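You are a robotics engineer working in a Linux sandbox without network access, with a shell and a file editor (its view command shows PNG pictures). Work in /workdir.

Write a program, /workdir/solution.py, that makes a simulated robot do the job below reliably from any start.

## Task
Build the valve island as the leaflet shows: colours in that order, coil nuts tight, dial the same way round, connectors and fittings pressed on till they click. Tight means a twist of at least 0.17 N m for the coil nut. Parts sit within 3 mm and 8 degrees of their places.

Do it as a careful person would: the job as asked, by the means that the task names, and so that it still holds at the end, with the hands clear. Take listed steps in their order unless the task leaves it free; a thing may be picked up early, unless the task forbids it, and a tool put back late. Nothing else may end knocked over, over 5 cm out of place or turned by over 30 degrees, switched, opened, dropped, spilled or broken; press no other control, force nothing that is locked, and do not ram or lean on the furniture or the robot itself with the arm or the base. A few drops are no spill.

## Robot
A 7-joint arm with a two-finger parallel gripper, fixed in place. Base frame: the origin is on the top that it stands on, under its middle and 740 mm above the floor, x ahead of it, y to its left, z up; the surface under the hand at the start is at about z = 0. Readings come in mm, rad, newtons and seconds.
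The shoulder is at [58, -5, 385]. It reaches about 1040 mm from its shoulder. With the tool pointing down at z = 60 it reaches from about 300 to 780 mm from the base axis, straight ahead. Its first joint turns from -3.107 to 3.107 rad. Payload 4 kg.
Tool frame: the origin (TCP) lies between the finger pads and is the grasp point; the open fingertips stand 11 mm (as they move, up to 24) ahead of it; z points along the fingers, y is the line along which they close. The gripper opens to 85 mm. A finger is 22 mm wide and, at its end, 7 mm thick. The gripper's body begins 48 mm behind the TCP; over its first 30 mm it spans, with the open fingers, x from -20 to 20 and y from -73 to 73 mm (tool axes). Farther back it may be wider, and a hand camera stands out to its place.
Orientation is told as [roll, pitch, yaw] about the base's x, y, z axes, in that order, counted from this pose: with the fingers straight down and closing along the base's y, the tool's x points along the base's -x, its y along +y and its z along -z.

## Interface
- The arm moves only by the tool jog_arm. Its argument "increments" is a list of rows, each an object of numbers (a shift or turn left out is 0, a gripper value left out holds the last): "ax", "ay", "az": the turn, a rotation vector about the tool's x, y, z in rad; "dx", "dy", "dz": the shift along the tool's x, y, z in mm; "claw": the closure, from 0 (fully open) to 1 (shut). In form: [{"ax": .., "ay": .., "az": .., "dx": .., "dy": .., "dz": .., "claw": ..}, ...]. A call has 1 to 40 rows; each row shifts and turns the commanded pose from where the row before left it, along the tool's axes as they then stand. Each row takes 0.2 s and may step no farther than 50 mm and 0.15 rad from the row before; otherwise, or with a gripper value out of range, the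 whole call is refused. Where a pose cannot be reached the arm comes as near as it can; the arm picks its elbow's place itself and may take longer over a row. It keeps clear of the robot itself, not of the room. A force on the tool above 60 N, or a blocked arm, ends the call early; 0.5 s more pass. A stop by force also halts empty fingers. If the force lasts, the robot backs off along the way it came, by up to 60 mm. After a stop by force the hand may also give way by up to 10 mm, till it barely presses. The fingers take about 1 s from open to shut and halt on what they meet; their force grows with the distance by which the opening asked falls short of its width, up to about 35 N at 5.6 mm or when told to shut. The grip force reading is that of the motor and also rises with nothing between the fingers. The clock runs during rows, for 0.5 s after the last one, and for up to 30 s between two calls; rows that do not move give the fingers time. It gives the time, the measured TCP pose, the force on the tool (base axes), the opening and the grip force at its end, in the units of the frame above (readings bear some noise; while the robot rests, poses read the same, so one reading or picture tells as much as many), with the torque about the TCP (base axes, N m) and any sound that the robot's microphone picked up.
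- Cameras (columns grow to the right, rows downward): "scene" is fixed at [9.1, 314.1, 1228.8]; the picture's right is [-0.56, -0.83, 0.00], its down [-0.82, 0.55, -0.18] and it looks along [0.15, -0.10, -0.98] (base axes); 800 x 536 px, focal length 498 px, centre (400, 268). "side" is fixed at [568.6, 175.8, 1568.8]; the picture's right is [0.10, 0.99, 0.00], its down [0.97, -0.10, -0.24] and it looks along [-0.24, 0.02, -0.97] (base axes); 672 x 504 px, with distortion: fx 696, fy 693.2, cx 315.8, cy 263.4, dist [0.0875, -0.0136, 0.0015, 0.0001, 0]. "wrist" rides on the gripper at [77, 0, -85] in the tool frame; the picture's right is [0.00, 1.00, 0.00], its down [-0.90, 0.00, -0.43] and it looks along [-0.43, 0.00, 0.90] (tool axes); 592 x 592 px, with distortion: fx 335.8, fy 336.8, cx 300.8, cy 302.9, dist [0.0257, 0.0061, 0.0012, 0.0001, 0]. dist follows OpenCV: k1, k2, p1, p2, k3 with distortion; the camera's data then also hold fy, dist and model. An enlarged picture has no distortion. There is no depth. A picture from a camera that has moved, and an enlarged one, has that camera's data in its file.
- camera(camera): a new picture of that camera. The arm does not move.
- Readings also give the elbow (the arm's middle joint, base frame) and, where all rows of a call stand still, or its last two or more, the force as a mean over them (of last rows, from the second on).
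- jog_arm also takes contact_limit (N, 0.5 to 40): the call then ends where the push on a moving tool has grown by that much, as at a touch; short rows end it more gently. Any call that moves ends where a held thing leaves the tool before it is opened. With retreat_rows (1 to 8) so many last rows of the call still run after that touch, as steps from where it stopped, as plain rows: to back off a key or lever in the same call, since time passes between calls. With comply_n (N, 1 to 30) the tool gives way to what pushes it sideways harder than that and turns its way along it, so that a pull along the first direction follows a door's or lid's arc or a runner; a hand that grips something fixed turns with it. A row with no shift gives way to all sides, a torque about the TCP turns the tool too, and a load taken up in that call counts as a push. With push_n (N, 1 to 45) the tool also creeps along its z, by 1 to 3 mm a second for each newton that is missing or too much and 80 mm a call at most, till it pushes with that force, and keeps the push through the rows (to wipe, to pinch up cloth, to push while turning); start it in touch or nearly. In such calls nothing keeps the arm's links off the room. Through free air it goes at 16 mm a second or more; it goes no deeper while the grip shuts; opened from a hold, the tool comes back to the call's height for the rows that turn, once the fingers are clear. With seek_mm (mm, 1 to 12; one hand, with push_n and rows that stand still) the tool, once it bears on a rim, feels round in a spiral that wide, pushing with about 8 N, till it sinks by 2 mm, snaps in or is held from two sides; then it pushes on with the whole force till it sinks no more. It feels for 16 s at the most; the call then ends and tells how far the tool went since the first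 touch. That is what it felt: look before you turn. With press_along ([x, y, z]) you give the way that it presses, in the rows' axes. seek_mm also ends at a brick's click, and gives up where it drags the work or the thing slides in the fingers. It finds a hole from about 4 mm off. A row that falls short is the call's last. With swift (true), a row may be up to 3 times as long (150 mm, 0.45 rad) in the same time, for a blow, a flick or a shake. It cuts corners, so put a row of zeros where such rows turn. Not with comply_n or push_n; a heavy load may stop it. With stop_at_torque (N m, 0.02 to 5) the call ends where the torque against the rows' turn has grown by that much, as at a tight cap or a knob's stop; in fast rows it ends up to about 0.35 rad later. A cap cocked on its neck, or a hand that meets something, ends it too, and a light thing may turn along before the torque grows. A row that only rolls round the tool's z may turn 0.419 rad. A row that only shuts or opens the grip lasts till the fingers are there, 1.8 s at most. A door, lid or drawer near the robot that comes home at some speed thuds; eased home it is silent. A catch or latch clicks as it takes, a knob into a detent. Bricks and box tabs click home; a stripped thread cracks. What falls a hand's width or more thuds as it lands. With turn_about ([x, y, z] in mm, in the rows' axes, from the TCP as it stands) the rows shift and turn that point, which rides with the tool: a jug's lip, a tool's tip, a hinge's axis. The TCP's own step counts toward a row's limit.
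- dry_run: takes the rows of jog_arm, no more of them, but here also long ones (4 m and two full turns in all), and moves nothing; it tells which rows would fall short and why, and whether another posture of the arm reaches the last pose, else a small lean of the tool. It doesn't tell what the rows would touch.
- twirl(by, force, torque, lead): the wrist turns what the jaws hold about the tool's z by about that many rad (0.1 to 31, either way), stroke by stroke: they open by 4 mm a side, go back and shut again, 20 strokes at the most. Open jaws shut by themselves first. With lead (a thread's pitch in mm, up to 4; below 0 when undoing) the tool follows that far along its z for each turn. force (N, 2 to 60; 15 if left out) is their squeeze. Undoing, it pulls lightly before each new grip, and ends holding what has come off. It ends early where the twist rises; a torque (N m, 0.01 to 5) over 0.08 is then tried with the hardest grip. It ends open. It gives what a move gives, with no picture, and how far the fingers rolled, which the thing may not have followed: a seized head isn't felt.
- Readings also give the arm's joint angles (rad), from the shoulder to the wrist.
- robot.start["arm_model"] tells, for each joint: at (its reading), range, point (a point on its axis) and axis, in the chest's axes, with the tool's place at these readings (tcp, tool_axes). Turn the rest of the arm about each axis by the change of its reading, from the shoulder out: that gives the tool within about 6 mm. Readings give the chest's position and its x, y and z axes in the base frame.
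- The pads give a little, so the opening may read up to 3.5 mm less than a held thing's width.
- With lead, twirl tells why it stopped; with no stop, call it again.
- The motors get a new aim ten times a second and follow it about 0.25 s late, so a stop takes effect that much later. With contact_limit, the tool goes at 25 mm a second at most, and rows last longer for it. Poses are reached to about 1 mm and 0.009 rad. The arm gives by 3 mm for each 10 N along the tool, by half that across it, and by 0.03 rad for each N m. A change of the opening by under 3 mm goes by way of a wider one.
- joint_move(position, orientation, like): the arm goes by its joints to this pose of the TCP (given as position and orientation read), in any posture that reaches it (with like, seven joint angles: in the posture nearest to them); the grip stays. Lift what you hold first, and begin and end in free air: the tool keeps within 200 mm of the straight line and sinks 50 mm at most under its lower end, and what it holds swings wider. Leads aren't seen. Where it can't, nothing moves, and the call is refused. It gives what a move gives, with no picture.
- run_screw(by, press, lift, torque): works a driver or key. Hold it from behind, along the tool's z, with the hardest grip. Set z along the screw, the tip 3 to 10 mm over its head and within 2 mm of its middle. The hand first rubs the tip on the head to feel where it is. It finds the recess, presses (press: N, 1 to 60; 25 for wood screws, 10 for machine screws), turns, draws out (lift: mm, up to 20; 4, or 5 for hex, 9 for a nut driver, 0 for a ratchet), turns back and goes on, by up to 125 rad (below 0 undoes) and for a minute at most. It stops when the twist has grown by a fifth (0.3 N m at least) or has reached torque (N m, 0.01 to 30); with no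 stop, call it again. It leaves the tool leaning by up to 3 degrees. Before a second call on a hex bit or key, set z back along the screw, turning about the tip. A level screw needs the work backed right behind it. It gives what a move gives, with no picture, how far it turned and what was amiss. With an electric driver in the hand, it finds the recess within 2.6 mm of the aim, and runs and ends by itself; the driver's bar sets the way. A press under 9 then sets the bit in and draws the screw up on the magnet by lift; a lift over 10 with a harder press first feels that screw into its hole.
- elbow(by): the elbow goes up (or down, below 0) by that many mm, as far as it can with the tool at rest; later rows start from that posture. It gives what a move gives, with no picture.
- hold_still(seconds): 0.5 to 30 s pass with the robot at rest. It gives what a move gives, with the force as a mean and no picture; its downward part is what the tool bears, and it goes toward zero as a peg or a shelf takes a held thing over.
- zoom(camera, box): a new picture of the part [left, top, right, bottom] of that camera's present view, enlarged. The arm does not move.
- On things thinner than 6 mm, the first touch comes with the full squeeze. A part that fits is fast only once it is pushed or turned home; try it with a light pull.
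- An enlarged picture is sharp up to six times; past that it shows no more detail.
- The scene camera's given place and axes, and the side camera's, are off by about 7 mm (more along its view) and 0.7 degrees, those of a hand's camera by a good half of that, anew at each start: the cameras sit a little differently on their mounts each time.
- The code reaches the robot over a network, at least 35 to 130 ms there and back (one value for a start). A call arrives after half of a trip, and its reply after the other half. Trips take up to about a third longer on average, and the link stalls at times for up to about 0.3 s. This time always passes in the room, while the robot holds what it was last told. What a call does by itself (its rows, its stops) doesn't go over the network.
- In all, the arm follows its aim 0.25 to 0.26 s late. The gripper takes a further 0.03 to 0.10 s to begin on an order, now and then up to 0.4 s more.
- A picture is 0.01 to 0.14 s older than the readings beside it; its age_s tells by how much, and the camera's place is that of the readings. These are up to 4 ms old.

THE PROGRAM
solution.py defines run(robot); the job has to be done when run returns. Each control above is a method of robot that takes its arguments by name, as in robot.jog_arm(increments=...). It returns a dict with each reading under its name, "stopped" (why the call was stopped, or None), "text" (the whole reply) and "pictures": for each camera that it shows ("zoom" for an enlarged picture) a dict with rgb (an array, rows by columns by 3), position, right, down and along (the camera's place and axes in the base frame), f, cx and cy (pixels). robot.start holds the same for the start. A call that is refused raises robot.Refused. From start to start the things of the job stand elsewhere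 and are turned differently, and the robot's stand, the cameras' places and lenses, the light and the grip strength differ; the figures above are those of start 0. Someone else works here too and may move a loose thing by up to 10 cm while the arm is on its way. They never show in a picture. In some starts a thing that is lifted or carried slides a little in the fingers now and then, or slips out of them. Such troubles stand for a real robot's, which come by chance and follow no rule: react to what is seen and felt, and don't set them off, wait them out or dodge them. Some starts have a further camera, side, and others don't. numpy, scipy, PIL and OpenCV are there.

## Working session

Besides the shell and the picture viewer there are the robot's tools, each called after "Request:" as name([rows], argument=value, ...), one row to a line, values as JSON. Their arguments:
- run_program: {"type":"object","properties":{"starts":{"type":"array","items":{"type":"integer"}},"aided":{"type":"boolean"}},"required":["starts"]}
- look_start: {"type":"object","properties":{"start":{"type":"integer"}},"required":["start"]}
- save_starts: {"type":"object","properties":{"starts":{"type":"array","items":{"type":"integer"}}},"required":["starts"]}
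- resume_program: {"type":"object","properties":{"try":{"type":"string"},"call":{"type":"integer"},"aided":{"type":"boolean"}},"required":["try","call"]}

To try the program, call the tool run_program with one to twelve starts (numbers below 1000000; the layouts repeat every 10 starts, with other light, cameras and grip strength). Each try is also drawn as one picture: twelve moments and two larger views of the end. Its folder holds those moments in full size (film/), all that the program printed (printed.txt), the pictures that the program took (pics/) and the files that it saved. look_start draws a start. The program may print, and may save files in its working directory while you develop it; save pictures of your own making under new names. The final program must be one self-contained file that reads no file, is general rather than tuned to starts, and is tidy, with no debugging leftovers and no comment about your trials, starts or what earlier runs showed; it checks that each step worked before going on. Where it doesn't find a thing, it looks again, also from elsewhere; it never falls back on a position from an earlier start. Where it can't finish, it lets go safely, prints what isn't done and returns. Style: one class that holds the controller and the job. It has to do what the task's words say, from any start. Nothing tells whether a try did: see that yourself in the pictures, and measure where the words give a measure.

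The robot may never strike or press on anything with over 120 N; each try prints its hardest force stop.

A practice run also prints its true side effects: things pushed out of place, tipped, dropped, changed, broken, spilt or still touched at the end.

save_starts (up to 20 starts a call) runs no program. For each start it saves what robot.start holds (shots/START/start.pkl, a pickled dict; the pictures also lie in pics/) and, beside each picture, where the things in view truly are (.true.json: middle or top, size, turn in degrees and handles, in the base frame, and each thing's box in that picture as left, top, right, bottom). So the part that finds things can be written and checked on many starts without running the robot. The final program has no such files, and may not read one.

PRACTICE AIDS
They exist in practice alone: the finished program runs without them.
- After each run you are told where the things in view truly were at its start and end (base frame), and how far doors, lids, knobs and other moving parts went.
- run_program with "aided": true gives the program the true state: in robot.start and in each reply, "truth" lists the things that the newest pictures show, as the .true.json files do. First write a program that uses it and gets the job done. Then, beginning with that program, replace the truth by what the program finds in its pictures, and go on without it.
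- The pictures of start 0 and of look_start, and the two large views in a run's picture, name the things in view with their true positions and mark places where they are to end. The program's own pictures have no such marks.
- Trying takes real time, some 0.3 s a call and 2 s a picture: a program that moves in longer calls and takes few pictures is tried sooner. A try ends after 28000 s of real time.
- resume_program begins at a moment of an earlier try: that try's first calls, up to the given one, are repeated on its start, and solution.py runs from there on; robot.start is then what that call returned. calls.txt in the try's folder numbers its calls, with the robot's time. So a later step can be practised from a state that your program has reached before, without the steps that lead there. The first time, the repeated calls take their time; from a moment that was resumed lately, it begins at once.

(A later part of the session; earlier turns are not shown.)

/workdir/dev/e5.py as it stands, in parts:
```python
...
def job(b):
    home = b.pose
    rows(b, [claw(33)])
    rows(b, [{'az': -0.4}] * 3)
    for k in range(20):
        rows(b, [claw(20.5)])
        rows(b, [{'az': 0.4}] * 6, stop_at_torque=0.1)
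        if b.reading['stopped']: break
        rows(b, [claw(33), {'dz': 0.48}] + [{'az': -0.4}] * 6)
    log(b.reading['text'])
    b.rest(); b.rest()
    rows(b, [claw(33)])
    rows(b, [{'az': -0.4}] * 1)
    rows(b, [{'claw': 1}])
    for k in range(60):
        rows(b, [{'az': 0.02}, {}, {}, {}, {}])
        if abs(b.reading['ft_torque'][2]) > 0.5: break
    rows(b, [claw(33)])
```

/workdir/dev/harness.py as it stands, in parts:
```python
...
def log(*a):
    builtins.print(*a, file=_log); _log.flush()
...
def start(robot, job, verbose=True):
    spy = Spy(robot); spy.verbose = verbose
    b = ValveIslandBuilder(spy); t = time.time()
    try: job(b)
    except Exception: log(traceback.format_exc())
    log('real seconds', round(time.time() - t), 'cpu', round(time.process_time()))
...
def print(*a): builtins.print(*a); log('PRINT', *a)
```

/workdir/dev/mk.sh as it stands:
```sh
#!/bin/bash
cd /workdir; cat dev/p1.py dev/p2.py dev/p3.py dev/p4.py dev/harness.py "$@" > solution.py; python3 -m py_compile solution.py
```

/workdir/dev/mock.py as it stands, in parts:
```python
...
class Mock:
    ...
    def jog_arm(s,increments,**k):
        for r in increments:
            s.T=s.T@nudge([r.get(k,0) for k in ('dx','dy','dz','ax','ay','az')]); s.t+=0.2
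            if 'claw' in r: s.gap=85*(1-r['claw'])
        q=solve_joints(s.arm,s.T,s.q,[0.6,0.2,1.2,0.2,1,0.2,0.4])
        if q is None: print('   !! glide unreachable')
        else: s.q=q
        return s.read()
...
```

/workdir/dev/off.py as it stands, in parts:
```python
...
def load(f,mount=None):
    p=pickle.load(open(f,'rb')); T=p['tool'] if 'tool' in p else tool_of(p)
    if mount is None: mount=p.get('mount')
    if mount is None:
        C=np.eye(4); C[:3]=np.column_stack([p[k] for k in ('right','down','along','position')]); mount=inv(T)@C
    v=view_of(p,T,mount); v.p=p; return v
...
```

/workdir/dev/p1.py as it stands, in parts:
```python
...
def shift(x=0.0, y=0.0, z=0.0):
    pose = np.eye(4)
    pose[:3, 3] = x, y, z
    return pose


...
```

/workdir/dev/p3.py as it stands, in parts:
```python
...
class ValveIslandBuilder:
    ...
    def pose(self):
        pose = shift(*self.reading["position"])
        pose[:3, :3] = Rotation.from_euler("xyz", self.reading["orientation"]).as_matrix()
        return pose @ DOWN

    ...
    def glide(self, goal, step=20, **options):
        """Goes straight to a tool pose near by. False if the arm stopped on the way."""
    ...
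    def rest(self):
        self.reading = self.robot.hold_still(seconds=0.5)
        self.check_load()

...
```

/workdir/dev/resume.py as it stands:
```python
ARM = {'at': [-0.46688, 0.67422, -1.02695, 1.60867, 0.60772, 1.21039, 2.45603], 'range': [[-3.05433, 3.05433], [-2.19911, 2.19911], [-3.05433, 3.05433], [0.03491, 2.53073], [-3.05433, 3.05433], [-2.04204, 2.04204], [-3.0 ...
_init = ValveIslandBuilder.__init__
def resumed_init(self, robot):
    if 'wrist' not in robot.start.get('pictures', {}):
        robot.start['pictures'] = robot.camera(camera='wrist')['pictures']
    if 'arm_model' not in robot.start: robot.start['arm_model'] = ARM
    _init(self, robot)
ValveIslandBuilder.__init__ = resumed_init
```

Request:
resume_program(try="018_start43", call=427)

```text
start 43: the program ran to its end; ended at 960 s after 119 calls; force stops 0; side effects: none; picture: runs/020_start43/film.png
truly, at the start (base frame, mm): valve body middle [199.0, 392.0, 12.0], turned 133.0 degrees; solenoid coil middle [247.0, 291.0, 15.0], turned -74.0 degrees; valve body middle [386.0, 63.0, 12.0], turned -42.0 degrees; solenoid coil middle [192.0, 71.0, 15.0], turned -175.0 degrees; valve body middle [133.0, 248.0, 12.0], turned 173.0 degrees; solenoid coil middle [406.0, -101.0, 15.0], turned 147.0 degrees; valve body middle [343.0, 189.0, 12.0], turned 43.0 degrees; solenoid coil middle [458.0, 361.0, 15.0], turned 20.0 degrees; coil nut middle [421.0, -223.0, 7.0], turned -54.0 degrees; coil connector middle [395.0, -313.0, 13.0], turned 6.0 degrees; coil nut middle [163.0, -497.0, 7.0], turned 102.0 degrees; coil connector middle [384.0, -559.0, 13.0], turned 138.0 degrees; coil nut middle [160.0, -290.0, 7.0], turned -49.0 degrees; coil connector middle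 [333.0, -383.0, 13.0], turned -111.0 degrees; coil nut middle [470.0, -392.0, 7.0], turned 23.0 degrees; coil connector middle [323.0, -638.0, 13.0], turned 3.0 degrees
truly, at the end (base frame, mm): valve body middle [287.0, 10.0, 50.0], turned -91.0 degrees; solenoid coil middle [287.0, -44.0, 77.0], turned -90.0 degrees; valve body middle [287.0, -44.0, 50.0], turned -90.0 degrees; solenoid coil middle [287.0, -98.0, 77.0], turned -90.0 degrees; valve body middle [287.0, -98.0, 50.0], turned -90.0 degrees; solenoid coil middle [287.0, 10.0, 77.0], turned -91.0 degrees; valve body middle [287.0, -152.0, 50.0], turned -90.0 degrees; solenoid coil middle [287.0, -152.0, 77.0], turned -90.0 degrees; coil nut middle [302.0, 10.0, 99.0], turned -43.0 degrees; coil connector middle [395.0, -313.0, 13.0], turned 6.0 degrees; coil nut middle [163.0, -497.0, 7.0], turned 102.0 degrees; coil connector middle [384.0, -559.0, 13.0], turned 138.0 degrees; coil nut middle [160.0, -290.0, 7.0], turned -49.0 degrees; coil connector middle [333.0, -383.0, 13.0], turned -111.0 degrees; coil nut middle [470.0, -392.0, 7.0], turned 23.0 degrees; coil connector middle [323.0, -638.0, 13.0], turned 3.0 degrees
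```

```bash
cd /workdir; cut -c1-300 runs/020_start43/log.txt | sed -E 's/ +/ /g; s/, /,/g; s/jog_arm//; s/stop_at_torque/sat/'
```

```text
 2  1 t 760.8 [301.0,10.0,129.2] [0.001,-0.005,3.14] F [0.2,0.0,-0.9] T [0.03,-0.02,0.0] gap 32.7 0.1 q [0.04,0.52,-0.0,2.51,0.02,0.12,-0.06] 
 3  3 t 762.0 [300.9,9.9,129.4] [-0.002,-0.002,-1.938] F [-0.4,-0.4,0.0] T [-0.03,-0.02,-0.02] gap 32.7 0.0 q [-0.08,0.52,-0.15,2.51,0.59,0.14,0.56] 
 4  1 t 763.5 [301.9,9.7,129.6] [-0.002,-0.007,-1.944] F [2.4,0.2,-0.3] T [0.01,-0.04,0.01] gap 24.0 9.0 q [-0.07,0.52,-0.15,2.51,0.58,0.14,0.56] 
 5  6 {'sat': 0.1} t 765.4 [302.0,10.6,129.4] [0.007,0.0,1.937] F [0.5,0.2,1.3] T [-0.02,-0.02,0.02] gap 24.0 9.2 q [0.16,0.52,0.16,2.52,-0.55,0.14,-0.68] 
 6  8 t 767.9 [302.1,10.3,129.5] [-0.003,-0.003,-1.932] F [0.1,0.4,0.3] T [-0.04,-0.02,0.0] gap 33.7 0.0 q [-0.08,0.52,-0.16,2.51,0.58,0.14,0.57] 
 7  1 t 769.1 [302.2,10.2,129.4] [-0.003,-0.004,-1.946] F [1.1,-0.6,0.4] T [-0.01,0.01,0.01] gap 23.6 7.9 q [-0.08,0.52,-0.15,2.51,0.58,0.14,0.57] 
 8  6 {'sat': 0.1} t 771.0 [302.1,9.7,128.7] [0.0,-0.004,1.931] F [3.2,-0.6,-0.3] T [0.03,-0.1,0.01] gap 23.5 7.1 q [0.14,0.52,0.14,2.52,-0.56,0.13,-0.67] 
 9  8 t 773.5 [300.9,10.1,128.8] [-0.001,-0.004,-1.939] F [-0.6,0.0,0.6] T [0.03,-0.01,-0.02] gap 32.9 0.0 q [-0.07,0.52,-0.14,2.51,0.58,0.14,0.57] 
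 10  1 t 775.1 [302.0,9.8,128.9] [0.0,-0.003,-1.941] F [2.5,0.2,-0.7] T [-0.01,-0.01,0.04] gap 24.1 9.3 q [-0.07,0.52,-0.14,2.51,0.58,0.14,0.57] 
 11  6 {'sat': 0.1} t 777.0 [302.0,10.6,128.6] [0.009,0.003,1.934] F [1.2,-0.3,0.5] T [0.04,-0.02,-0.04] gap 24.1 9.6 q [0.17,0.52,0.17,2.51,-0.56,0.14,-0.68] 
 12  8 t 779.6 [301.1,9.8,128.0] [-0.005,-0.003,-1.936] F [-0.4,0.8,-1.2] T [-0.01,0.03,-0.03] gap 33.8 0.1 q [-0.08,0.53,-0.15,2.51,0.58,0.14,0.58] 
 13  1 t 780.6 [302.1,9.5,128.2] [-0.004,-0.003,-1.944] F [1.1,-1.1,0.3] T [-0.04,-0.06,0.01] gap 23.5 8.4 q [-0.07,0.53,-0.14,2.51,0.57,0.14,0.58] 
 14  6 {'sat': 0.1} t 782.5 [301.9,10.3,127.8] [0.004,-0.002,1.929] F [3.1,4.0,0.4] T [0.05,-0.13,0.01] gap 23.2 7.6 q [0.14,0.52,0.14,2.52,-0.57,0.13,-0.66] 
 15  8 t 784.9 [300.8,10.0,127.6] [-0.003,0.002,-1.937] F [-0.6,0.0,-0.3] T [0.01,0.02,0.02] gap 32.7 0.1 q [-0.08,0.53,-0.14,2.51,0.58,0.13,0.58] 
 16  1 t 786.0 [301.8,9.7,127.9] [-0.005,0.0,-1.942] F [2.7,-0.2,0.2] T [0.02,-0.07,-0.04] gap 24.2 9.1 q [-0.08,0.53,-0.15,2.51,0.57,0.14,0.58] 
 17  6 {'sat': 0.1} t 787.8 [301.7,10.5,127.3] [-0.002,0.0,1.935] F [2.0,1.8,-0.3] T [0.02,-0.07,-0.01] gap 24.2 9.0 q [0.14,0.52,0.13,2.52,-0.58,0.12,-0.65] 
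 18  8 t 790.3 [301.3,10.0,127.1] [0.0,-0.005,-1.939] F [0.1,0.2,0.9] T [0.02,0.0,-0.01] gap 33.6 0.0 q [-0.05,0.53,-0.13,2.51,0.57,0.13,0.58] 
 19  1 t 791.3 [302.0,10.0,127.0] [0.002,-0.003,-1.948] F [1.6,-0.7,-0.4] T [0.0,-0.06,-0.03] gap 23.7 7.4 q [-0.05,0.53,-0.12,2.51,0.57,0.12,0.57] 
 20  6 {'sat': 0.1} t 793.2 [302.0,9.9,126.6] [0.002,-0.004,1.932] F [2.2,-0.3,-0.6] T [0.0,-0.04,0.02] gap 23.4 7.7 q [0.13,0.52,0.13,2.52,-0.58,0.12,-0.65] 
 21  8 t 795.6 [301.6,9.7,126.6] [0.0,-0.004,-1.937] F [-1.3,-0.5,-0.1] T [0.03,-0.01,0.0] gap 32.9 0.1 q [-0.06,0.53,-0.12,2.51,0.57,0.12,0.58] 
 22  1 t 796.9 [302.1,9.5,126.6] [-0.003,-0.005,-1.941] F [3.3,0.6,-0.7] T [-0.03,-0.04,0.05] gap 24.1 9.1 q [-0.06,0.53,-0.13,2.51,0.57,0.13,0.58] 
 23  6 {'sat': 0.1} t 798.7 [302.0,10.4,126.1] [0.005,-0.003,1.938] F [0.4,-0.6,-0.3] T [0.02,-0.02,-0.03] gap 24.1 8.8 q [0.14,0.53,0.14,2.52,-0.58,0.13,-0.65] 
 24  8 t 801.2 [301.3,10.2,126.0] [-0.004,-0.001,-1.936] F [0.1,0.6,0.1] T [-0.02,-0.02,-0.01] gap 33.7 0.1 q [-0.06,0.53,-0.13,2.51,0.57,0.12,0.59] 
 25  1 t 802.2 [302.1,10.0,126.0] [-0.002,-0.002,-1.941] F [2.9,-1.0,-0.2] T [0.0,0.0,-0.04] gap 23.7 8.2 q [-0.06,0.53,-0.13,2.51,0.57,0.12,0.58] 
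 26  6 {'sat': 0.1} t 804.1 [302.1,10.3,125.7] [0.003,-0.002,1.932] F [2.0,0.5,-1.5] T [0.06,-0.09,-0.01] gap 23.2 7.8 q [0.14,0.53,0.14,2.52,-0.59,0.12,-0.65] 
 27  8 t 806.6 [301.6,10.3,125.5] [-0.002,-0.002,-1.937] F [-1.2,0.0,-0.5] T [-0.01,-0.03,-0.02] gap 32.9 0.1 q [-0.06,0.54,-0.12,2.51,0.57,0.12,0.58] 
 28  1 t 808.2 [302.1,10.0,125.6] [-0.003,-0.004,-1.941] F [2.7,-0.1,-0.3] T [0.03,0.0,0.03] gap 23.6 9.5 q [-0.06,0.54,-0.13,2.51,0.57,0.12,0.58] 
 29  6 {'sat': 0.1} t 810.1 [301.8,10.5,125.2] [0.004,-0.004,1.934] F [2.9,1.1,-0.4] T [0.07,-0.08,0.01] gap 23.6 9.2 q [0.13,0.53,0.13,2.52,-0.59,0.12,-0.64] 
 30  8 t 812.5 [301.3,10.0,125.2] [-0.004,-0.004,-1.934] F [-0.3,0.1,-0.3] T [-0.01,-0.02,0.02] gap 33.4 0.0 q [-0.06,0.54,-0.12,2.51,0.57,0.12,0.59] 
 31  1 t 813.5 [302.0,9.6,125.5] [-0.002,-0.003,-1.944] F [1.9,-1.7,-0.7] T [-0.01,-0.04,-0.03] gap 23.7 8.4 q [-0.05,0.54,-0.12,2.51,0.57,0.12,0.58] 
 32  6 {'sat': 0.1} t 815.4 [301.9,10.1,125.1] [0.002,-0.002,1.937] F [1.1,-0.4,0.2] T [0.0,0.02,-0.04] gap 23.0 7.5 q [0.13,0.53,0.13,2.52,-0.59,0.12,-0.64] 
 33  8 t 817.9 [301.2,9.5,124.3] [0.0,-0.005,-1.934] F [0.6,-0.7,0.1] T [-0.01,0.0,0.01] gap 32.7 0.0 q [-0.04,0.54,-0.1,2.52,0.57,0.11,0.58] 
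 34  1 t 819.5 [301.9,9.9,124.4] [0.002,-0.004,-1.946] F [2.9,1.2,-0.8] T [0.08,-0.02,0.0] gap 23.9 9.5 q [-0.04,0.54,-0.1,2.52,0.57,0.11,0.58] 
 35  6 {'sat': 0.1} t 821.4 [302.1,10.5,123.9] [0.003,0.005,1.937] F [0.5,-0.5,-0.2] T [0.02,-0.05,-0.01] gap 23.9 8.6 q [0.14,0.53,0.13,2.52,-0.6,0.11,-0.64] 
 36  8 t 823.8 [301.6,10.0,123.9] [-0.003,-0.005,-1.935] F [-0.6,0.0,-0.6] T [-0.03,-0.02,0.01] gap 33.5 0.1 q [-0.05,0.54,-0.11,2.51,0.57,0.11,0.58] 
 37  1 t 824.9 [302.0,9.7,124.1] [-0.002,-0.004,-1.941] F [2.4,-1.5,0.3] T [-0.02,-0.04,-0.03] gap 23.8 8.3 q [-0.04,0.54,-0.11,2.51,0.57,0.11,0.58] 
 38  6 {'sat': 0.1} t 826.7 [301.9,10.4,123.5] [0.0,-0.002,1.934] F [1.4,2.1,-0.1] T [0.08,-0.04,-0.01] gap 23.3 7.5 q [0.12,0.54,0.11,2.52,-0.6,0.1,-0.64] 
 39  8 t 829.2 [301.3,10.3,123.7] [-0.005,-0.007,-1.939] F [0.1,0.1,-0.1] T [-0.05,0.01,0.01] gap 32.7 0.1 q [-0.04,0.54,-0.12,2.51,0.57,0.12,0.58] 
 40  1 t 830.9 [301.8,9.7,122.6] [0.0,-0.005,-1.943] F [3.4,0.1,-0.4] T [0.03,-0.04,-0.02] gap 24.0 8.6 q [-0.04,0.55,-0.1,2.51,0.57,0.1,0.58] 
 41  6 {'sat': 0.1} t 832.8 [301.9,10.4,122.6] [0.003,-0.002,1.934] F [3.2,2.7,-0.4] T [0.08,-0.05,0.05] gap 24.0 9.3 q [0.12,0.54,0.12,2.52,-0.6,0.1,-0.64] 
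 42  8 t 835.5 [300.9,9.4,122.7] [0.002,-0.002,-1.939] F [0.1,-0.1,0.6] T [-0.01,0.01,-0.03] gap 33.8 0.0 q [-0.04,0.55,-0.09,2.52,0.58,0.09,0.58] 
 43  1 t 836.5 [301.7,9.3,122.9] [0.002,-0.002,-1.942] F [2.5,-1.2,-0.2] T [-0.02,-0.01,0.0] gap 23.8 7.7 q [-0.03,0.55,-0.09,2.52,0.57,0.09,0.58] 
 44  6 {'sat': 0.1} t 838.3 [301.9,10.0,122.4] [0.002,-0.002,1.932] F [2.2,-0.2,1.1] T [-0.04,-0.03,0.04] gap 23.0 7.3 q [0.12,0.54,0.11,2.52,-0.6,0.1,-0.64] 
 45  8 t 840.8 [301.3,9.9,121.4] [-0.002,-0.004,-1.935] F [-1.0,0.0,0.1] T [0.02,0.01,0.01] gap 32.8 0.0 q [-0.03,0.55,-0.09,2.52,0.58,0.09,0.58] 
 46  1 t 842.5 [301.8,9.7,122.4] [0.0,-0.004,-1.939] F [2.4,-0.9,2.7] T [-0.02,-0.01,0.01] gap 23.8 8.9 q [-0.03,0.55,-0.1,2.52,0.57,0.1,0.58] 
 47  6 {'sat': 0.1} t 844.4 [301.7,10.3,121.9] [0.0,-0.005,1.932] F [2.5,1.7,0.6] T [0.03,-0.06,0.02] gap 23.8 9.2 q [0.1,0.54,0.1,2.52,-0.6,0.1,-0.63] 
 48  8 t 846.9 [301.3,9.8,121.0] [-0.005,-0.004,-1.94] F [0.4,0.1,-0.2] T [0.0,-0.02,0.01] gap 33.7 0.0 q [-0.04,0.55,-0.1,2.51,0.57,0.1,0.58] 
 49  1 t 847.9 [301.9,9.5,122.0] [-0.004,-0.003,-1.944] F [2.0,-0.1,0.2] T [0.01,-0.04,-0.01] gap 23.4 8.6 q [-0.04,0.55,-0.11,2.51,0.57,0.11,0.58] 
 50  6 {'sat': 0.1} t 849.7 [301.7,10.7,121.6] [0.002,0.0,1.93] F [1.6,1.8,0.6] T [-0.01,-0.04,0.04] gap 23.4 8.6 q [0.12,0.55,0.1,2.52,-0.61,0.09,-0.64] 
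 51  8 t 852.2 [301.3,9.7,121.7] [-0.007,-0.005,-1.939] F [-0.4,0.2,0.1] T [-0.02,0.0,-0.01] gap 33.0 0.0 q [-0.04,0.55,-0.11,2.51,0.57,0.11,0.58] 
 52  1 t 853.2 [301.8,9.6,121.5] [-0.005,-0.005,-1.944] F [1.9,-1.0,-0.7] T [-0.04,-0.05,0.03] gap 23.8 10.5 q [-0.04,0.55,-0.1,2.51,0.57,0.11,0.58] 
 53  6 {'sat': 0.1} t 855.2 [301.1,10.2,121.2] [0.002,-0.005,2.843] F [0.7,-0.7,0.0] T [-0.07,-0.01,0.01] gap 23.7 10.6 q [0.06,0.55,0.02,2.52,-0.16,0.08,-0.18] stopped in row 5: the torque grew by the amount asked; the commanded p 
time: 855.2
position: [301.1,10.2,121.2]
orientation: [0.002,-0.005,2.843]
force: [0.7,-0.7,0.0]
ft_torque: [-0.07,-0.01,0.01]
finger_gap: 23.7
grasp_force: 10.6
joint angles: [0.056,0.546,0.024,2.519,-0.159,0.084,-0.175]
elbow: [280.3,5.8,741.5]
joints allow a turn about the tool's z of: [3.84,-4.887]
chest position: [0.2,0.0,384.8]
chest axes: [[1.0,0.0,0.0],[0.0,1.0,0.0],[0.0,0.0,1.0]]
stopped in row 5: the torque grew by the amount asked; the commanded pose is now the measured one
 54 hold_still 0 {'seconds': 0.5} t 856.3 [301.1,10.2,121.2] [0.002,-0.005,2.843] F [0.4,0.1,0.0] T [-0.04,0.04,0.05] gap 23.7 10.0 q [0.05,0.55,0.02,2.52,-0.16,0.08,-0.18] 
 55 hold_still 0 {'seconds': 0.5} t 857.4 [301.1,10.2,121.2] [0.002,-0.005,2.843] F [-1.1,-0.2,0.3] T [-0.1,0.04,0.04] gap 23.7 10.1 q [0.05,0.55,0.02,2.52,-0.16,0.08,-0.18] 
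 56  1 t 858.4 [301.2,10.3,121.2] [0.002,-0.005,2.843] F [0.1,-1.2,0.3] T [-0.03,-0.01,0.0] gap 33.3 0.2 q [0.05,0.55,0.02,2.52,-0.16,0.08,-0.18] 
 57  1 t 859.2 [301.2,10.5,121.3] [0.002,-0.005,-3.039] F [-0.3,-2.0,0.8] T [0.02,0.01,-0.01] gap 33.3 0.1 q [0.04,0.55,-0.0,2.52,0.04,0.08,0.02] 
 58  1 t 860.5 [301.2,10.0,121.3] [0.003,-0.005,-3.04] F [-0.6,-2.6,-0.2] T [-0.04,0.01,0.01] gap 24.2 30.4 q [0.04,0.55,0.0,2.52,0.04,0.08,0.02] 
 59  5 t 862.1 [301.2,10.0,121.3] [0.004,-0.005,-3.059] F [-0.1,-0.5,1.1] T [0.04,-0.01,0.1] gap 24.2 31.0 q [0.04,0.55,0.0,2.52,0.03,0.08,0.02] 
 60  5 t 863.7 [301.2,10.0,121.3] [0.003,-0.005,-3.082] F [0.3,-0.1,-0.2] T [-0.12,-0.01,0.1] gap 24.2 30.6 q [0.04,0.55,0.0,2.52,0.02,0.08,0.0] 
 61  5 t 865.3 [301.3,10.1,121.3] [0.002,-0.005,-3.1] F [0.1,-1.4,-0.5] T [-0.07,-0.01,0.07] gap 24.2 30.7 q [0.04,0.55,0.0,2.52,0.01,0.08,-0.0] 
 62  5 t 866.9 [301.3,10.1,121.3] [0.002,-0.005,-3.124] F [-0.1,-1.5,0.3] T [-0.16,-0.02,0.11] gap 24.2 30.4 q [0.04,0.55,0.0,2.52,-0.0,0.08,-0.02] 
 63  5 t 868.5 [301.3,10.1,121.2] [0.002,-0.005,-3.14] F [0.9,0.6,0.6] T [-0.09,0.01,0.16] gap 24.2 31.0 q [0.04,0.55,0.0,2.52,-0.01,0.08,-0.02] 
 64  5 t 870.1 [301.3,10.1,121.2] [0.002,-0.005,3.119] F [0.1,-1.0,0.1] T [-0.02,-0.02,0.1] gap 24.2 30.6 q [0.04,0.55,0.0,2.52,-0.02,0.08,-0.04] 
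 65  5 t 871.7 [301.3,10.1,121.2] [0.0,-0.005,3.103] F [0.1,1.1,0.5] T [0.05,0.02,0.06] gap 24.2 30.1 q [0.04,0.55,0.0,2.52,-0.03,0.08,-0.04] 
 66  5 t 873.3 [301.3,10.1,121.1] [0.0,-0.005,3.078] F [0.3,-1.6,0.2] T [0.0,-0.05,0.06] gap 24.2 31.3 q [0.04,0.55,0.0,2.52,-0.04,0.08,-0.05] 
 67  5 t 875.0 [301.4,10.1,121.1] [0.0,-0.005,3.063] F [0.2,1.8,-0.9] T [-0.12,-0.01,0.1] gap 24.2 31.0 q [0.04,0.55,0.01,2.52,-0.05,0.08,-0.06] 
 68  5 t 876.5 [301.4,10.1,121.1] [0.0,-0.005,3.04] F [0.1,-0.3,-0.1] T [0.13,0.01,-0.03] gap 24.2 30.6 q [0.04,0.55,0.01,2.52,-0.06,0.08,-0.07] 
 69  5 t 878.2 [301.5,10.1,121.0] [-0.002,-0.005,3.021] F [0.1,-1.0,-0.8] T [-0.12,0.02,0.07] gap 24.2 30.8 q [0.04,0.55,0.01,2.52,-0.07,0.08,-0.08] 
 70  5 t 879.8 [301.5,10.1,121.0] [-0.002,-0.005,3.004] F [0.4,0.6,0.0] T [-0.11,0.04,0.04] gap 24.2 30.8 q [0.04,0.55,0.01,2.52,-0.08,0.08,-0.09] 
 71  5 t 881.4 [301.5,10.1,121.0] [-0.002,-0.007,2.981] F [0.7,0.6,-0.3] T [-0.05,-0.01,0.08] gap 23.4 30.8 q [0.04,0.55,0.01,2.52,-0.09,0.08,-0.1] 
 72  5 t 883.0 [301.6,10.1,121.0] [-0.002,-0.007,2.958] F [0.6,-0.6,2.1] T [0.13,0.02,-0.06] gap 23.4 30.7 q [0.04,0.55,0.01,2.52,-0.1,0.08,-0.11] 
 73  5 t 884.6 [301.6,10.1,120.9] [-0.002,-0.007,2.939] F [-0.1,0.6,0.5] T [0.13,0.0,0.05] gap 23.4 30.7 q [0.04,0.55,0.01,2.52,-0.11,0.08,-0.12] 
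 74  5 t 887.0 [301.5,10.1,121.0] [-0.003,-0.007,2.92] F [-0.2,0.5,-0.6] T [-0.12,0.0,-0.06] gap 23.4 31.0 q [0.04,0.55,0.01,2.52,-0.12,0.08,-0.13] 
 75  5 t 888.6 [301.5,10.1,121.1] [-0.004,-0.007,2.901] F [-0.4,1.3,-2.2] T [0.04,-0.03,0.01] gap 23.4 31.2 q [0.04,0.55,0.01,2.52,-0.13,0.08,-0.14] 
 76  5 t 890.2 [301.5,10.2,121.2] [0.002,-0.006,2.88] F [-0.4,-0.2,0.1] T [0.03,-0.02,-0.01] gap 23.2 30.1 q [0.05,0.55,0.02,2.52,-0.14,0.09,-0.16] 
 77  5 t 891.8 [301.6,10.2,121.3] [0.0,-0.007,2.862] F [0.2,1.2,0.1] T [-0.03,-0.02,0.07] gap 23.2 30.6 q [0.05,0.55,0.02,2.52,-0.15,0.09,-0.16] 
 78  5 t 893.4 [301.6,10.2,121.3] [0.0,-0.007,2.843] F [0.4,-0.4,0.1] T [0.13,0.01,0.03] gap 23.2 30.7 q [0.05,0.55,0.02,2.52,-0.16,0.09,-0.17] 
 79  5 t 895.0 [301.6,10.1,121.4] [-0.002,-0.007,2.82] F [-0.7,0.1,-0.2] T [-0.14,0.01,0.15] gap 23.2 30.8 q [0.05,0.55,0.02,2.52,-0.17,0.09,-0.18] 
 80  5 t 896.6 [301.6,10.1,121.4] [-0.002,-0.007,2.805] F [-0.1,-0.3,-0.5] T [-0.13,-0.01,0.12] gap 23.2 30.2 q [0.05,0.55,0.02,2.52,-0.18,0.09,-0.19] 
 81  5 t 898.2 [301.7,10.1,121.4] [-0.001,-0.007,2.779] F [0.0,-0.7,0.1] T [0.12,-0.03,0.03] gap 23.2 30.2 q [0.05,0.55,0.02,2.52,-0.19,0.09,-0.2] 
 82  5 t 899.9 [301.7,10.1,121.5] [-0.002,-0.007,2.764] F [-0.1,-0.7,-0.2] T [-0.11,-0.02,0.08] gap 23.2 31.1 q [0.05,0.55,0.02,2.52,-0.2,0.09,-0.21] 
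 83  5 t 901.5 [301.7,10.1,121.5] [-0.002,-0.007,2.744] F [-0.7,-0.2,0.1] T [-0.08,0.02,0.2] gap 23.2 31.2 q [0.05,0.55,0.02,2.52,-0.21,0.09,-0.22] 
 84  5 t 903.1 [301.7,10.1,121.5] [-0.002,-0.007,2.723] F [0.3,1.1,1.2] T [-0.04,0.07,0.19] gap 23.2 30.9 q [0.05,0.55,0.03,2.52,-0.22,0.09,-0.23] 
 85  5 t 904.7 [301.7,10.2,121.6] [0.0,-0.005,2.704] F [0.4,-0.5,0.6] T [0.07,-0.07,0.09] gap 23.2 31.1 q [0.06,0.55,0.03,2.52,-0.23,0.08,-0.24] 
 86  5 t 906.3 [301.6,10.2,121.6] [-0.002,-0.004,2.679] F [2.6,0.1,0.4] T [-0.02,-0.06,0.16] gap 23.5 31.0 q [0.06,0.55,0.03,2.52,-0.24,0.08,-0.26] 
 87  5 t 907.9 [301.5,10.2,121.6] [-0.003,0.0,2.665] F [3.1,1.8,0.2] T [0.1,-0.1,0.14] gap 23.5 31.1 q [0.06,0.55,0.03,2.52,-0.25,0.08,-0.26] 
 88  5 t 909.5 [301.5,10.3,121.7] [-0.002,-0.003,2.646] F [0.7,-0.5,1.0] T [0.11,-0.09,0.13] gap 23.5 31.0 q [0.06,0.55,0.04,2.52,-0.26,0.08,-0.27] 
 89  5 t 911.1 [301.4,10.3,121.7] [-0.003,-0.002,2.625] F [1.8,0.4,0.3] T [-0.13,0.05,0.2] gap 23.5 30.6 q [0.06,0.55,0.03,2.52,-0.26,0.08,-0.28] 
 90  5 t 912.7 [301.3,10.4,121.7] [-0.004,-0.004,2.6] F [0.7,0.7,-0.1] T [-0.03,0.0,0.25] gap 23.5 31.1 q [0.06,0.55,0.03,2.52,-0.28,0.08,-0.29] 
 91  5 t 915.1 [301.3,10.4,121.6] [-0.003,-0.003,2.581] F [-0.5,0.4,0.1] T [-0.1,0.09,0.2] gap 23.5 30.8 q [0.06,0.55,0.04,2.52,-0.29,0.08,-0.3] 
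 92  5 t 916.7 [301.3,10.4,121.6] [-0.004,-0.003,2.564] F [-0.3,0.3,-0.9] T [0.14,-0.08,0.18] gap 23.5 30.5 q [0.06,0.55,0.04,2.52,-0.3,0.08,-0.31] 
 93  5 t 918.3 [301.3,10.4,121.6] [-0.004,-0.004,2.539] F [0.1,-0.3,-0.7] T [0.1,-0.11,0.12] gap 23.5 31.3 q [0.06,0.55,0.04,2.52,-0.31,0.08,-0.32] 
 94  5 t 919.9 [301.3,10.5,121.5] [-0.002,-0.004,2.525] F [-1.3,-1.3,1.1] T [0.02,0.03,0.02] gap 24.2 31.3 q [0.06,0.55,0.04,2.52,-0.31,0.08,-0.33] 
 95  5 t 921.5 [301.3,10.5,121.5] [-0.003,-0.003,2.503] F [-0.5,-0.2,-0.9] T [0.11,-0.08,0.07] gap 24.2 30.6 q [0.06,0.55,0.04,2.52,-0.33,0.08,-0.34] 
 96  5 t 923.1 [301.3,10.5,121.4] [-0.004,-0.005,2.482] F [-0.8,-0.1,0.0] T [0.1,-0.05,0.1] gap 24.2 31.1 q [0.06,0.55,0.04,2.52,-0.34,0.08,-0.35] 
 97  5 t 924.8 [301.3,10.5,121.4] [-0.003,-0.005,2.459] F [0.5,0.0,0.7] T [-0.1,0.05,0.15] gap 24.2 30.7 q [0.06,0.55,0.04,2.52,-0.35,0.08,-0.36] 
 98  5 t 926.4 [301.3,10.6,121.4] [-0.003,-0.005,2.445] F [-0.8,-1.0,0.2] T [0.11,-0.09,0.04] gap 24.2 31.1 q [0.06,0.55,0.04,2.52,-0.35,0.08,-0.37] 
 99  5 t 928.0 [301.4,10.7,121.3] [0.002,0.002,2.417] F [0.0,0.0,-0.3] T [0.15,-0.09,0.04] gap 24.2 31.2 q [0.09,0.55,0.06,2.52,-0.37,0.08,-0.39] 
 100  5 t 929.6 [301.3,10.7,121.3] [0.002,0.0,2.402] F [0.3,1.5,0.1] T [0.03,-0.05,0.17] gap 24.2 30.4 q [0.09,0.55,0.06,2.52,-0.38,0.08,-0.4] 
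 101  5 t 931.2 [301.5,10.5,121.3] [0.0,-0.002,2.377] F [-0.1,3.4,0.4] T [0.24,-0.08,0.03] gap 24.2 30.2 q [0.08,0.55,0.06,2.52,-0.39,0.08,-0.41] 
 102  5 t 932.9 [301.6,10.4,121.3] [0.0,-0.002,2.36] F [0.1,-0.3,0.1] T [0.15,-0.07,0.05] gap 24.2 30.7 q [0.08,0.55,0.06,2.52,-0.4,0.08,-0.42] 
 103  5 t 934.5 [301.5,10.5,121.3] [-0.002,-0.002,2.339] F [-0.6,-0.4,-0.3] T [0.05,-0.04,-0.06] gap 24.2 31.0 q [0.08,0.55,0.06,2.52,-0.41,0.08,-0.43] 
 104  5 t 936.1 [301.5,10.5,121.3] [-0.002,-0.002,2.321] F [1.1,0.7,0.0] T [-0.03,0.04,0.1] gap 24.2 31.1 q [0.08,0.55,0.06,2.52,-0.42,0.08,-0.44] 
 105  5 t 937.7 [301.5,10.6,121.2] [-0.002,-0.002,2.299] F [-0.5,-1.2,0.6] T [-0.06,0.05,0.0] gap 23.5 30.9 q [0.08,0.55,0.06,2.52,-0.43,0.08,-0.45] 
 106  5 t 939.3 [301.5,10.6,121.2] [-0.002,-0.003,2.279] F [-0.1,0.3,0.2] T [0.15,-0.08,-0.07] gap 23.5 30.1 q [0.08,0.55,0.06,2.52,-0.44,0.08,-0.46] 
 107  5 t 940.9 [301.5,10.6,121.2] [-0.002,-0.003,2.26] F [-0.6,-1.5,-0.1] T [-0.07,0.1,-0.06] gap 23.5 31.1 q [0.08,0.55,0.06,2.52,-0.44,0.08,-0.46] 
 108  5 t 942.6 [301.5,10.6,121.2] [-0.002,-0.003,2.234] F [-0.6,-0.2,0.1] T [-0.1,0.09,-0.06] gap 23.5 30.8 q [0.08,0.55,0.06,2.52,-0.46,0.08,-0.48] 
 109  5 t 944.2 [301.6,10.5,121.2] [-0.002,-0.004,2.214] F [-0.2,-0.6,0.6] T [0.04,-0.01,-0.19] gap 23.5 30.8 q [0.08,0.55,0.06,2.52,-0.47,0.08,-0.49] 
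 110  5 t 945.8 [301.7,10.6,121.2] [0.003,-0.003,2.194] F [0.2,0.0,-0.9] T [0.12,-0.13,0.0] gap 23.4 31.0 q [0.09,0.55,0.08,2.52,-0.48,0.09,-0.5] 
 111  5 t 947.4 [301.7,10.6,121.2] [0.003,-0.005,2.176] F [-0.4,0.0,0.5] T [0.11,-0.08,-0.06] gap 23.4 31.2 q [0.09,0.55,0.08,2.52,-0.48,0.09,-0.51] 
 112  5 t 949.0 [301.7,10.6,121.2] [0.002,-0.005,2.159] F [-0.8,-0.1,0.0] T [0.09,-0.14,0.09] gap 23.4 30.5 q [0.09,0.55,0.08,2.52,-0.49,0.09,-0.52] 
 113  5 t 950.6 [301.6,10.7,121.2] [0.002,-0.005,2.142] F [-1.0,0.5,0.3] T [-0.01,0.08,0.01] gap 23.4 30.9 q [0.09,0.55,0.08,2.52,-0.5,0.09,-0.52] 
 114  5 t 952.2 [301.7,10.6,121.2] [0.0,-0.007,2.119] F [-1.0,2.9,-0.6] T [0.1,-0.14,0.17] gap 23.4 31.3 q [0.09,0.55,0.08,2.52,-0.51,0.09,-0.54] 
 115  5 t 953.9 [301.7,10.6,121.2] [0.002,-0.003,2.101] F [-0.6,0.1,0.1] T [0.09,-0.15,0.11] gap 23.4 31.3 q [0.1,0.55,0.08,2.52,-0.52,0.09,-0.55] 
 116  5 t 955.5 [301.7,10.7,121.1] [0.002,-0.005,2.078] F [-1.1,0.1,-0.6] T [0.1,-0.11,0.12] gap 23.7 30.3 q [0.1,0.55,0.08,2.52,-0.53,0.09,-0.56] 
 117  5 t 957.1 [301.7,10.5,121.2] [-0.002,-0.007,2.063] F [1.8,3.2,-0.2] T [0.08,-0.11,0.17] gap 23.7 31.1 q [0.08,0.55,0.07,2.52,-0.54,0.09,-0.56] 
 118  5 t 958.7 [301.7,10.5,121.2] [0.0,-0.002,2.044] F [0.8,0.0,0.5] T [0.07,-0.08,0.2] gap 23.7 30.9 q [0.1,0.55,0.09,2.52,-0.55,0.09,-0.58] 
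 119  1 t 959.7 [300.8,9.2,121.1] [0.002,-0.002,2.033] F [-0.1,-0.4,-0.1] T [-0.04,0.02,-0.02] gap 32.9 0.0 q [0.1,0.55,0.09,2.52,-0.56,0.09,-0.58] 
real seconds 286 cpu 1
```

```bash
cd /workdir; head -3 runs/020_start43/calls.txt; grep -n -B2 -A6 "855.2" runs/020_start43/calls.txt; python3 -c "
import json;d=json.load(open('shots/0/pics/000_wrist.true.json'));print(d.keys());print(d['things'][:3])"; ls runs/020_start43
```

```text
1 0.8 s jog_arm
2 4.5 s joint_move
3 8.2 s joint_move
478-478 852.2 s jog_arm
479-479 853.2 s jog_arm
480:480 855.2 s jog_arm
481-481 856.3 s hold_still
482-482 857.4 s hold_still
483-483 858.4 s jog_arm
484-484 859.2 s jog_arm
485-485 860.5 s jog_arm
486-486 862.1 s jog_arm
dict_keys(['time_s', 'things'])
[{'name': 'valve body', 'centre': [174.0, 583.0, 12.0], 'size': [30.0, 68.0, 24.0], 'yaw': 109.0, 'tilt': 0, 'foot_top_z': [0.0, 24.0]}, {'name': 'solenoid coil', 'centre': [76.0, 306.0, 15.0], 'size': [28.0, 64.0, 30.0], 'yaw': -141.0, 'tilt': 0, 'foot_top_z': [0.0, 30.0]}, {'name': 'valve body', 'centre': [519.0, 460.0, 12.0], 'size': [30.0, 68.0, 24.0], 'yaw': -158.0, 'tilt': 0, 'foot_top_z': [0.0, 24.0]}]
calls.txt
film
film.png
log.txt
pics
printed.txt
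solution.py
```

```bash
cd /workdir; cat > dev/e5.py <<'EOF'
def run(robot): start(robot, job)
def rows(b, rs, **o):
    b.reading = b.robot.jog_arm(increments=rs, **o); b.aim = b.pose
def claw(gap): return {'claw': 1 - gap / 85}
def nut(b):
    r = b.robot.camera(camera='wrist'); t = r['truth']; t = t['things'] if isinstance(t, dict) else t
    log('NUT', [(x['centre'], x['yaw']) for x in t if x['name'] == 'coil nut' and x['centre'][2] > 50], 'tool yaw', round(np.degrees(b.reading['orientation'][2]), 1))
def job(b):
    nut(b)
    rows(b, [claw(33)]); nut(b)
    rows(b, [{'az': -0.4}] * 2)
    rows(b, [{'claw': 1}]); nut(b)
    for k in range(8):
        rows(b, [{'az': 0.02}] * 6 + [{}] * 4); nut(b)
    rows(b, [claw(33)]); nut(b)
    for torque in (0.2, 0.25, 0.35, 0.5):
        rows(b, [{'az': -0.3}] * 2)
        b.reading = b.robot.twirl(by=1.2, force=15, torque=torque, lead=1.25); b.aim = b.pose; nut(b)
EOF
dev/mk.sh dev/resume.py dev/e5.py
```

```text
(no output)
```

Request:
resume_program(try="020_start43", call=480, aided=true)

```text
start 43: the program ran to its end; ended at 928 s after 37 calls; force stops 0; side effects: none; picture: runs/021_start43/film.png
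truly, at the start (base frame, mm): valve body middle [199.0, 392.0, 12.0], turned 133.0 degrees; solenoid coil middle [247.0, 291.0, 15.0], turned -74.0 degrees; valve body middle [386.0, 63.0, 12.0], turned -42.0 degrees; solenoid coil middle [192.0, 71.0, 15.0], turned -175.0 degrees; valve body middle [133.0, 248.0, 12.0], turned 173.0 degrees; solenoid coil middle [406.0, -101.0, 15.0], turned 147.0 degrees; valve body middle [343.0, 189.0, 12.0], turned 43.0 degrees; solenoid coil middle [458.0, 361.0, 15.0], turned 20.0 degrees; coil nut middle [421.0, -223.0, 7.0], turned -54.0 degrees; coil connector middle [395.0, -313.0, 13.0], turned 6.0 degrees; coil nut middle [163.0, -497.0, 7.0], turned 102.0 degrees; coil connector middle [384.0, -559.0, 13.0], turned 138.0 degrees; coil nut middle [160.0, -290.0, 7.0], turned -49.0 degrees; coil connector middle [333.0, -383.0, 13.0], turned -111.0 degrees; coil nut middle [470.0, -392.0, 7.0], turned 23.0 degrees; coil connector middle [323.0, -638.0, 13.0], turned 3.0 degrees
truly, at the end (base frame, mm): valve body middle [287.0, 10.0, 50.0], turned -91.0 degrees; solenoid coil middle [287.0, -44.0, 77.0], turned -90.0 degrees; valve body middle [287.0, -44.0, 50.0], turned -90.0 degrees; solenoid coil middle [287.0, -98.0, 77.0], turned -90.0 degrees; valve body middle [287.0, -98.0, 50.0], turned -90.0 degrees; solenoid coil middle [287.0, 10.0, 77.0], turned -91.0 degrees; valve body middle [287.0, -152.0, 50.0], turned -90.0 degrees; solenoid coil middle [287.0, -152.0, 77.0], turned -90.0 degrees; coil nut middle [302.0, 10.0, 99.0], turned -43.0 degrees; coil connector middle [395.0, -313.0, 13.0], turned 6.0 degrees; coil nut middle [163.0, -497.0, 7.0], turned 102.0 degrees; coil connector middle [384.0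, -559.0, 13.0], turned 138.0 degrees; coil nut middle [160.0, -290.0, 7.0], turned -49.0 degrees; coil connector middle [333.0, -383.0, 13.0], turned -111.0 degrees; coil nut middle [470.0, -392.0, 7.0], turned 23.0 degrees; coil connector middle [323.0, -638.0, 13.0], turned 3.0 degrees
```

```bash
cd /workdir; cut -c1-330 runs/021_start43/log.txt | sed -E 's/ +/ /g; s/, /,/g; s/jog_arm//; s/stop_at_torque/sat/'
```

```text
NUT [([302.0,10.0,99.0],-26.0)] tool yaw 162.9
 3  1 t 856.4 [301.1,10.2,121.1] [0.001,-0.005,2.843] F [0.2,0.0,-0.9] T [0.03,-0.02,0.0] gap 33.1 0.1 q [0.05,0.55,0.02,2.52,-0.16,0.08,-0.18] 
NUT [([302.0,10.0,99.0],-26.0)] tool yaw 162.9
 5  2 t 857.7 [301.2,10.3,121.1] [-0.002,-0.004,-2.635] F [-0.9,-0.3,-0.5] T [0.02,-0.02,-0.01] gap 33.1 0.1 q [0.01,0.55,-0.04,2.52,0.24,0.08,0.23] 
 6  1 t 858.9 [301.5,9.7,121.3] [-0.002,-0.003,-2.648] F [1.3,-2.1,0.0] T [-0.01,-0.04,-0.01] gap 24.0 30.7 q [0.01,0.55,-0.04,2.52,0.23,0.08,0.22] 
NUT [([302.0,10.0,99.0],-26.0)] tool yaw -151.7
 8  10 t 861.6 [302.1,10.0,121.2] [0.002,-0.001,-2.764] F [2.8,-3.1,0.4] T [-0.01,0.0,0.06] gap 23.1 30.9 q [0.02,0.55,-0.02,2.52,0.17,0.08,0.16] 
NUT [([302.0,10.0,99.0],-26.0)] tool yaw -158.4
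 10  10 t 864.3 [301.8,9.9,121.2] [0.001,-0.002,-2.882] F [0.2,-2.0,-0.2] T [-0.11,-0.02,0.16] gap 23.1 31.1 q [0.03,0.55,-0.01,2.52,0.12,0.08,0.1] 
NUT [([302.0,10.0,99.0],-30.0)] tool yaw -165.1
 12  10 t 867.0 [301.6,9.9,121.2] [0.0,-0.002,-3.002] F [2.2,0.6,1.1] T [-0.05,-0.05,0.18] gap 23.1 30.5 q [0.03,0.55,-0.01,2.52,0.06,0.08,0.04] 
NUT [([302.0,10.0,99.0],-35.0)] tool yaw -172.0
 14  10 t 870.6 [301.3,9.8,121.1] [0.002,-0.002,-3.117] F [-0.1,0.9,0.3] T [-0.08,-0.02,0.18] gap 23.8 30.4 q [0.04,0.55,0.0,2.52,0.0,0.08,-0.01] 
NUT [([302.0,10.0,99.0],-40.0)] tool yaw -178.6
 16  10 t 873.4 [301.4,9.9,121.3] [0.0,-0.002,3.042] F [-0.3,0.1,0.5] T [-0.03,0.01,0.22] gap 24.0 30.4 q [0.04,0.55,0.01,2.52,-0.06,0.08,-0.07] 
NUT [([302.0,10.0,99.0],-41.0)] tool yaw 174.3
 18  10 t 876.8 [301.5,10.0,121.5] [0.0,-0.002,2.918] F [-0.7,0.3,0.8] T [0.17,-0.03,-0.06] gap 24.0 30.6 q [0.05,0.55,0.02,2.52,-0.12,0.08,-0.14] 
NUT [([302.0,10.0,99.0],-42.0)] tool yaw 167.2
 20  10 t 879.6 [301.6,10.0,121.4] [-0.002,-0.002,2.799] F [0.2,0.0,0.0] T [0.19,-0.01,-0.05] gap 23.7 30.6 q [0.05,0.55,0.02,2.52,-0.18,0.08,-0.2] 
NUT [([302.0,10.0,99.0],-42.0)] tool yaw 160.4
 22  10 t 882.3 [301.6,10.0,121.3] [-0.002,-0.002,2.681] F [-0.2,-1.4,-0.2] T [0.09,-0.1,0.03] gap 23.3 30.3 q [0.06,0.55,0.03,2.52,-0.24,0.08,-0.26] 
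NUT [([302.0,10.0,99.0],-42.0)] tool yaw 153.6
 24  1 t 883.4 [301.6,10.0,121.3] [-0.002,-0.003,2.679] F [0.2,0.2,0.2] T [-0.06,0.02,0.0] gap 33.8 0.1 q [0.06,0.55,0.03,2.52,-0.24,0.08,-0.26] 
NUT [([302.0,10.0,99.0],-42.0)] tool yaw 153.5
 26  2 t 884.5 [301.7,10.2,121.3] [-0.002,-0.003,-3.002] F [0.5,0.2,-0.4] T [-0.02,-0.03,-0.03] gap 33.8 0.0 q [0.03,0.55,-0.01,2.52,0.06,0.08,0.05] 
 27 twirl 0 {'by': 1.2,'force': 15,'torque': 0.2,'lead': 1.25} t 895.9 [302.3,10.0,121.2] [0.0,-0.003,-3.119] F [0.4,0.1,0.1] T [-0.01,0.0,0.0] gap 35.5 0.0 q [0.04,0.55,0.0,2.52,0.0,0.08,-0.01] the twist at the wrist rose to the torque asked for fingers rolled: 0.035 | strokes: 2
NUT [([302.0,10.0,99.0],-42.0)] tool yaw -178.7
 29  2 t 897.0 [302.5,10.0,121.3] [0.002,-0.004,-2.513] F [-0.6,0.2,-0.4] T [-0.03,0.01,-0.03] gap 35.5 0.1 q [0.01,0.55,-0.04,2.52,0.3,0.09,0.29] 
 30 twirl 0 {'by': 1.2,'force': 15,'torque': 0.25,'lead': 1.25} t 908.4 [302.4,10.2,121.2] [0.0,-0.003,-2.616] F [-0.9,-0.6,0.0] T [0.02,0.0,0.02] gap 35.5 0.0 q [0.01,0.55,-0.04,2.52,0.24,0.08,0.24] the twist at the wrist rose to the torque asked for fingers rolled: 0.035 | strokes: 2
NUT [([302.0,10.0,99.0],-42.0)] tool yaw -149.9
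 32  2 t 909.5 [302.7,10.4,121.3] [0.002,-0.004,-2.009] F [0.4,-0.3,-0.2] T [0.0,-0.01,0.0] gap 35.5 0.1 q [-0.02,0.55,-0.08,2.52,0.54,0.09,0.54] 
 33 twirl 0 {'by': 1.2,'force': 15,'torque': 0.35,'lead': 1.25} t 918.5 [303.0,9.8,121.3] [0.0,-0.004,3.063] F [0.7,0.4,0.0] T [0.03,-0.03,0.0] gap 35.5 0.0 q [0.04,0.55,0.01,2.51,-0.05,0.09,-0.06] fingers rolled: 1.204 | strokes: 2
NUT [([302.0,10.0,99.0],-42.0)] tool yaw 175.5
 35  2 t 919.6 [303.1,9.9,121.9] [0.002,-0.003,-2.615] F [-0.1,0.8,-0.2] T [0.0,0.02,0.0] gap 35.5 0.0 q [0.01,0.55,-0.04,2.51,0.25,0.09,0.24] 
 36 twirl 0 {'by': 1.2,'force': 15,'torque': 0.5,'lead': 1.25} t 928.1 [302.6,9.4,121.5] [-0.002,-0.002,2.465] F [-0.4,-0.4,0.2] T [-0.01,0.02,0.01] gap 35.9 0.0 q [0.06,0.55,0.05,2.52,-0.34,0.08,-0.36] fingers rolled: 1.204 | strokes: 2
NUT [([302.0,10.0,99.0],-43.0)] tool yaw 141.2
real seconds 79 cpu 1
```

```bash
cd /workdir
for r in runs/017_start0 runs/018_start4?; do echo $r $(grep -oE "gap [0-9.]+ [0-9.]+" $r/log.txt | awk '{print $3}' | sort -n | tail -20 | head -1) : $(awk '/^=====/{k=$2} /^over/{o=1} /^fastened/{ if (k ~ /conn|sil|cap|gauge|nut/) printf "%s:%s%s ", substr(k,3,3), substr($2,1,1), $3}' $r/log.txt); done
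cat > dev/e5.py <<'EOF'
def run(robot): start(robot, job)
def job(b):
    home = b.pose
    for dx, dy in ((1.8, 0), (0, -1.8), (-2, 2), (0, 0), (3, 0)):
        b.glide(shift(dx, dy, 0) @ home, 2)
        b.glide(shift(dx, dy, -12) @ home, 2, contact_limit=4)
        down = (b.pose[:3, :3].T @ (0, 0, -1)).tolist()
        b.reading = b.robot.jog_arm(increments=[{}] * 3, push_n=14, seek_mm=4, press_along=down); b.aim = b.pose
        log(b.reading['text'].split('chest axes')[1])
        b.rest()
        b.glide(shift(z=12) @ b.pose, 2)
EOF
dev/mk.sh dev/resume.py dev/e5.py
```

```text
runs/017_start0 35.2 : nut:T1.0 nut:T2.3 nut:T0.6 nut:T1.0 con:T0.7 con:T1.0 con:T0.8 con:F7.8 con:T0.8 sil:T0.4 sil:T0.6 cap:T-0.4 gau:F9.7 gau:T0.3
runs/018_start40 40.2 : nut:T0.3 nut:T0.9 nut:T0.9 nut:T-1.3 con:T0.2 con:T0.9 con:T0.8 con:T0.4 sil:T0.6 sil:T0.5 cap:T-0.4 gau:T0.5
runs/018_start41 44.2 : nut:T0.0 nut:F9.0 nut:T-0.7 nut:T-0.2
runs/018_start42 42.3 : nut:T0.7 nut:F9.8 nut:T2.2 nut:T0.7 nut:T0.5 con:F8.3 con:F7.7 con:F8.8 con:F8.4 con:F8.1 con:F8.5 con:F8.5 con:F8.3 con:F8.6 con:T-1.1 con:F7.6 con:T0.3 con:T-0.4 con:T0.3 sil:F9.8 sil:T0.4 sil:T0.4 cap:T0.4 gau:T0.6
runs/018_start43 31.1 : nut:F18.1 nut:F18.1 nut:F17.9 nut:F17.9 nut:F17.9 nut:F17.8 nut:F18.6 nut:F18.3 nut:F18.4 nut:F18.3 nut:F17.9 nut:F18.2 nut:F18.2 nut:F18.1 nut:F18.2 nut:F18.1 nut:F17.9 nut:F18.0 nut:F18.4 nut:F18.4 nut:F18.3 nut:F17.8 nut:F17.7 nut:F17.8
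runs/018_start44 20.0 :
runs/018_start45 34.1 : nut:T1.5 nut:T-0.7 nut:T2.1
runs/018_start46 0.1 :
runs/018_start47 28.2 : nut:F13.8 nut:F13.9 nut:F13.7 nut:F14.0 nut:F13.9 nut:F14.0 nut:F13.9 nut:F13.9 nut:F14.0 nut:F14.0 nut:F14.0 nut:F13.9 nut:F13.7
runs/018_start48 30.0 : nut:T0.8 nut:T0.6
runs/018_start49 25.1 : nut:T0.4 nut:T2.0 nut:T2.2 nut:T-0.2
```

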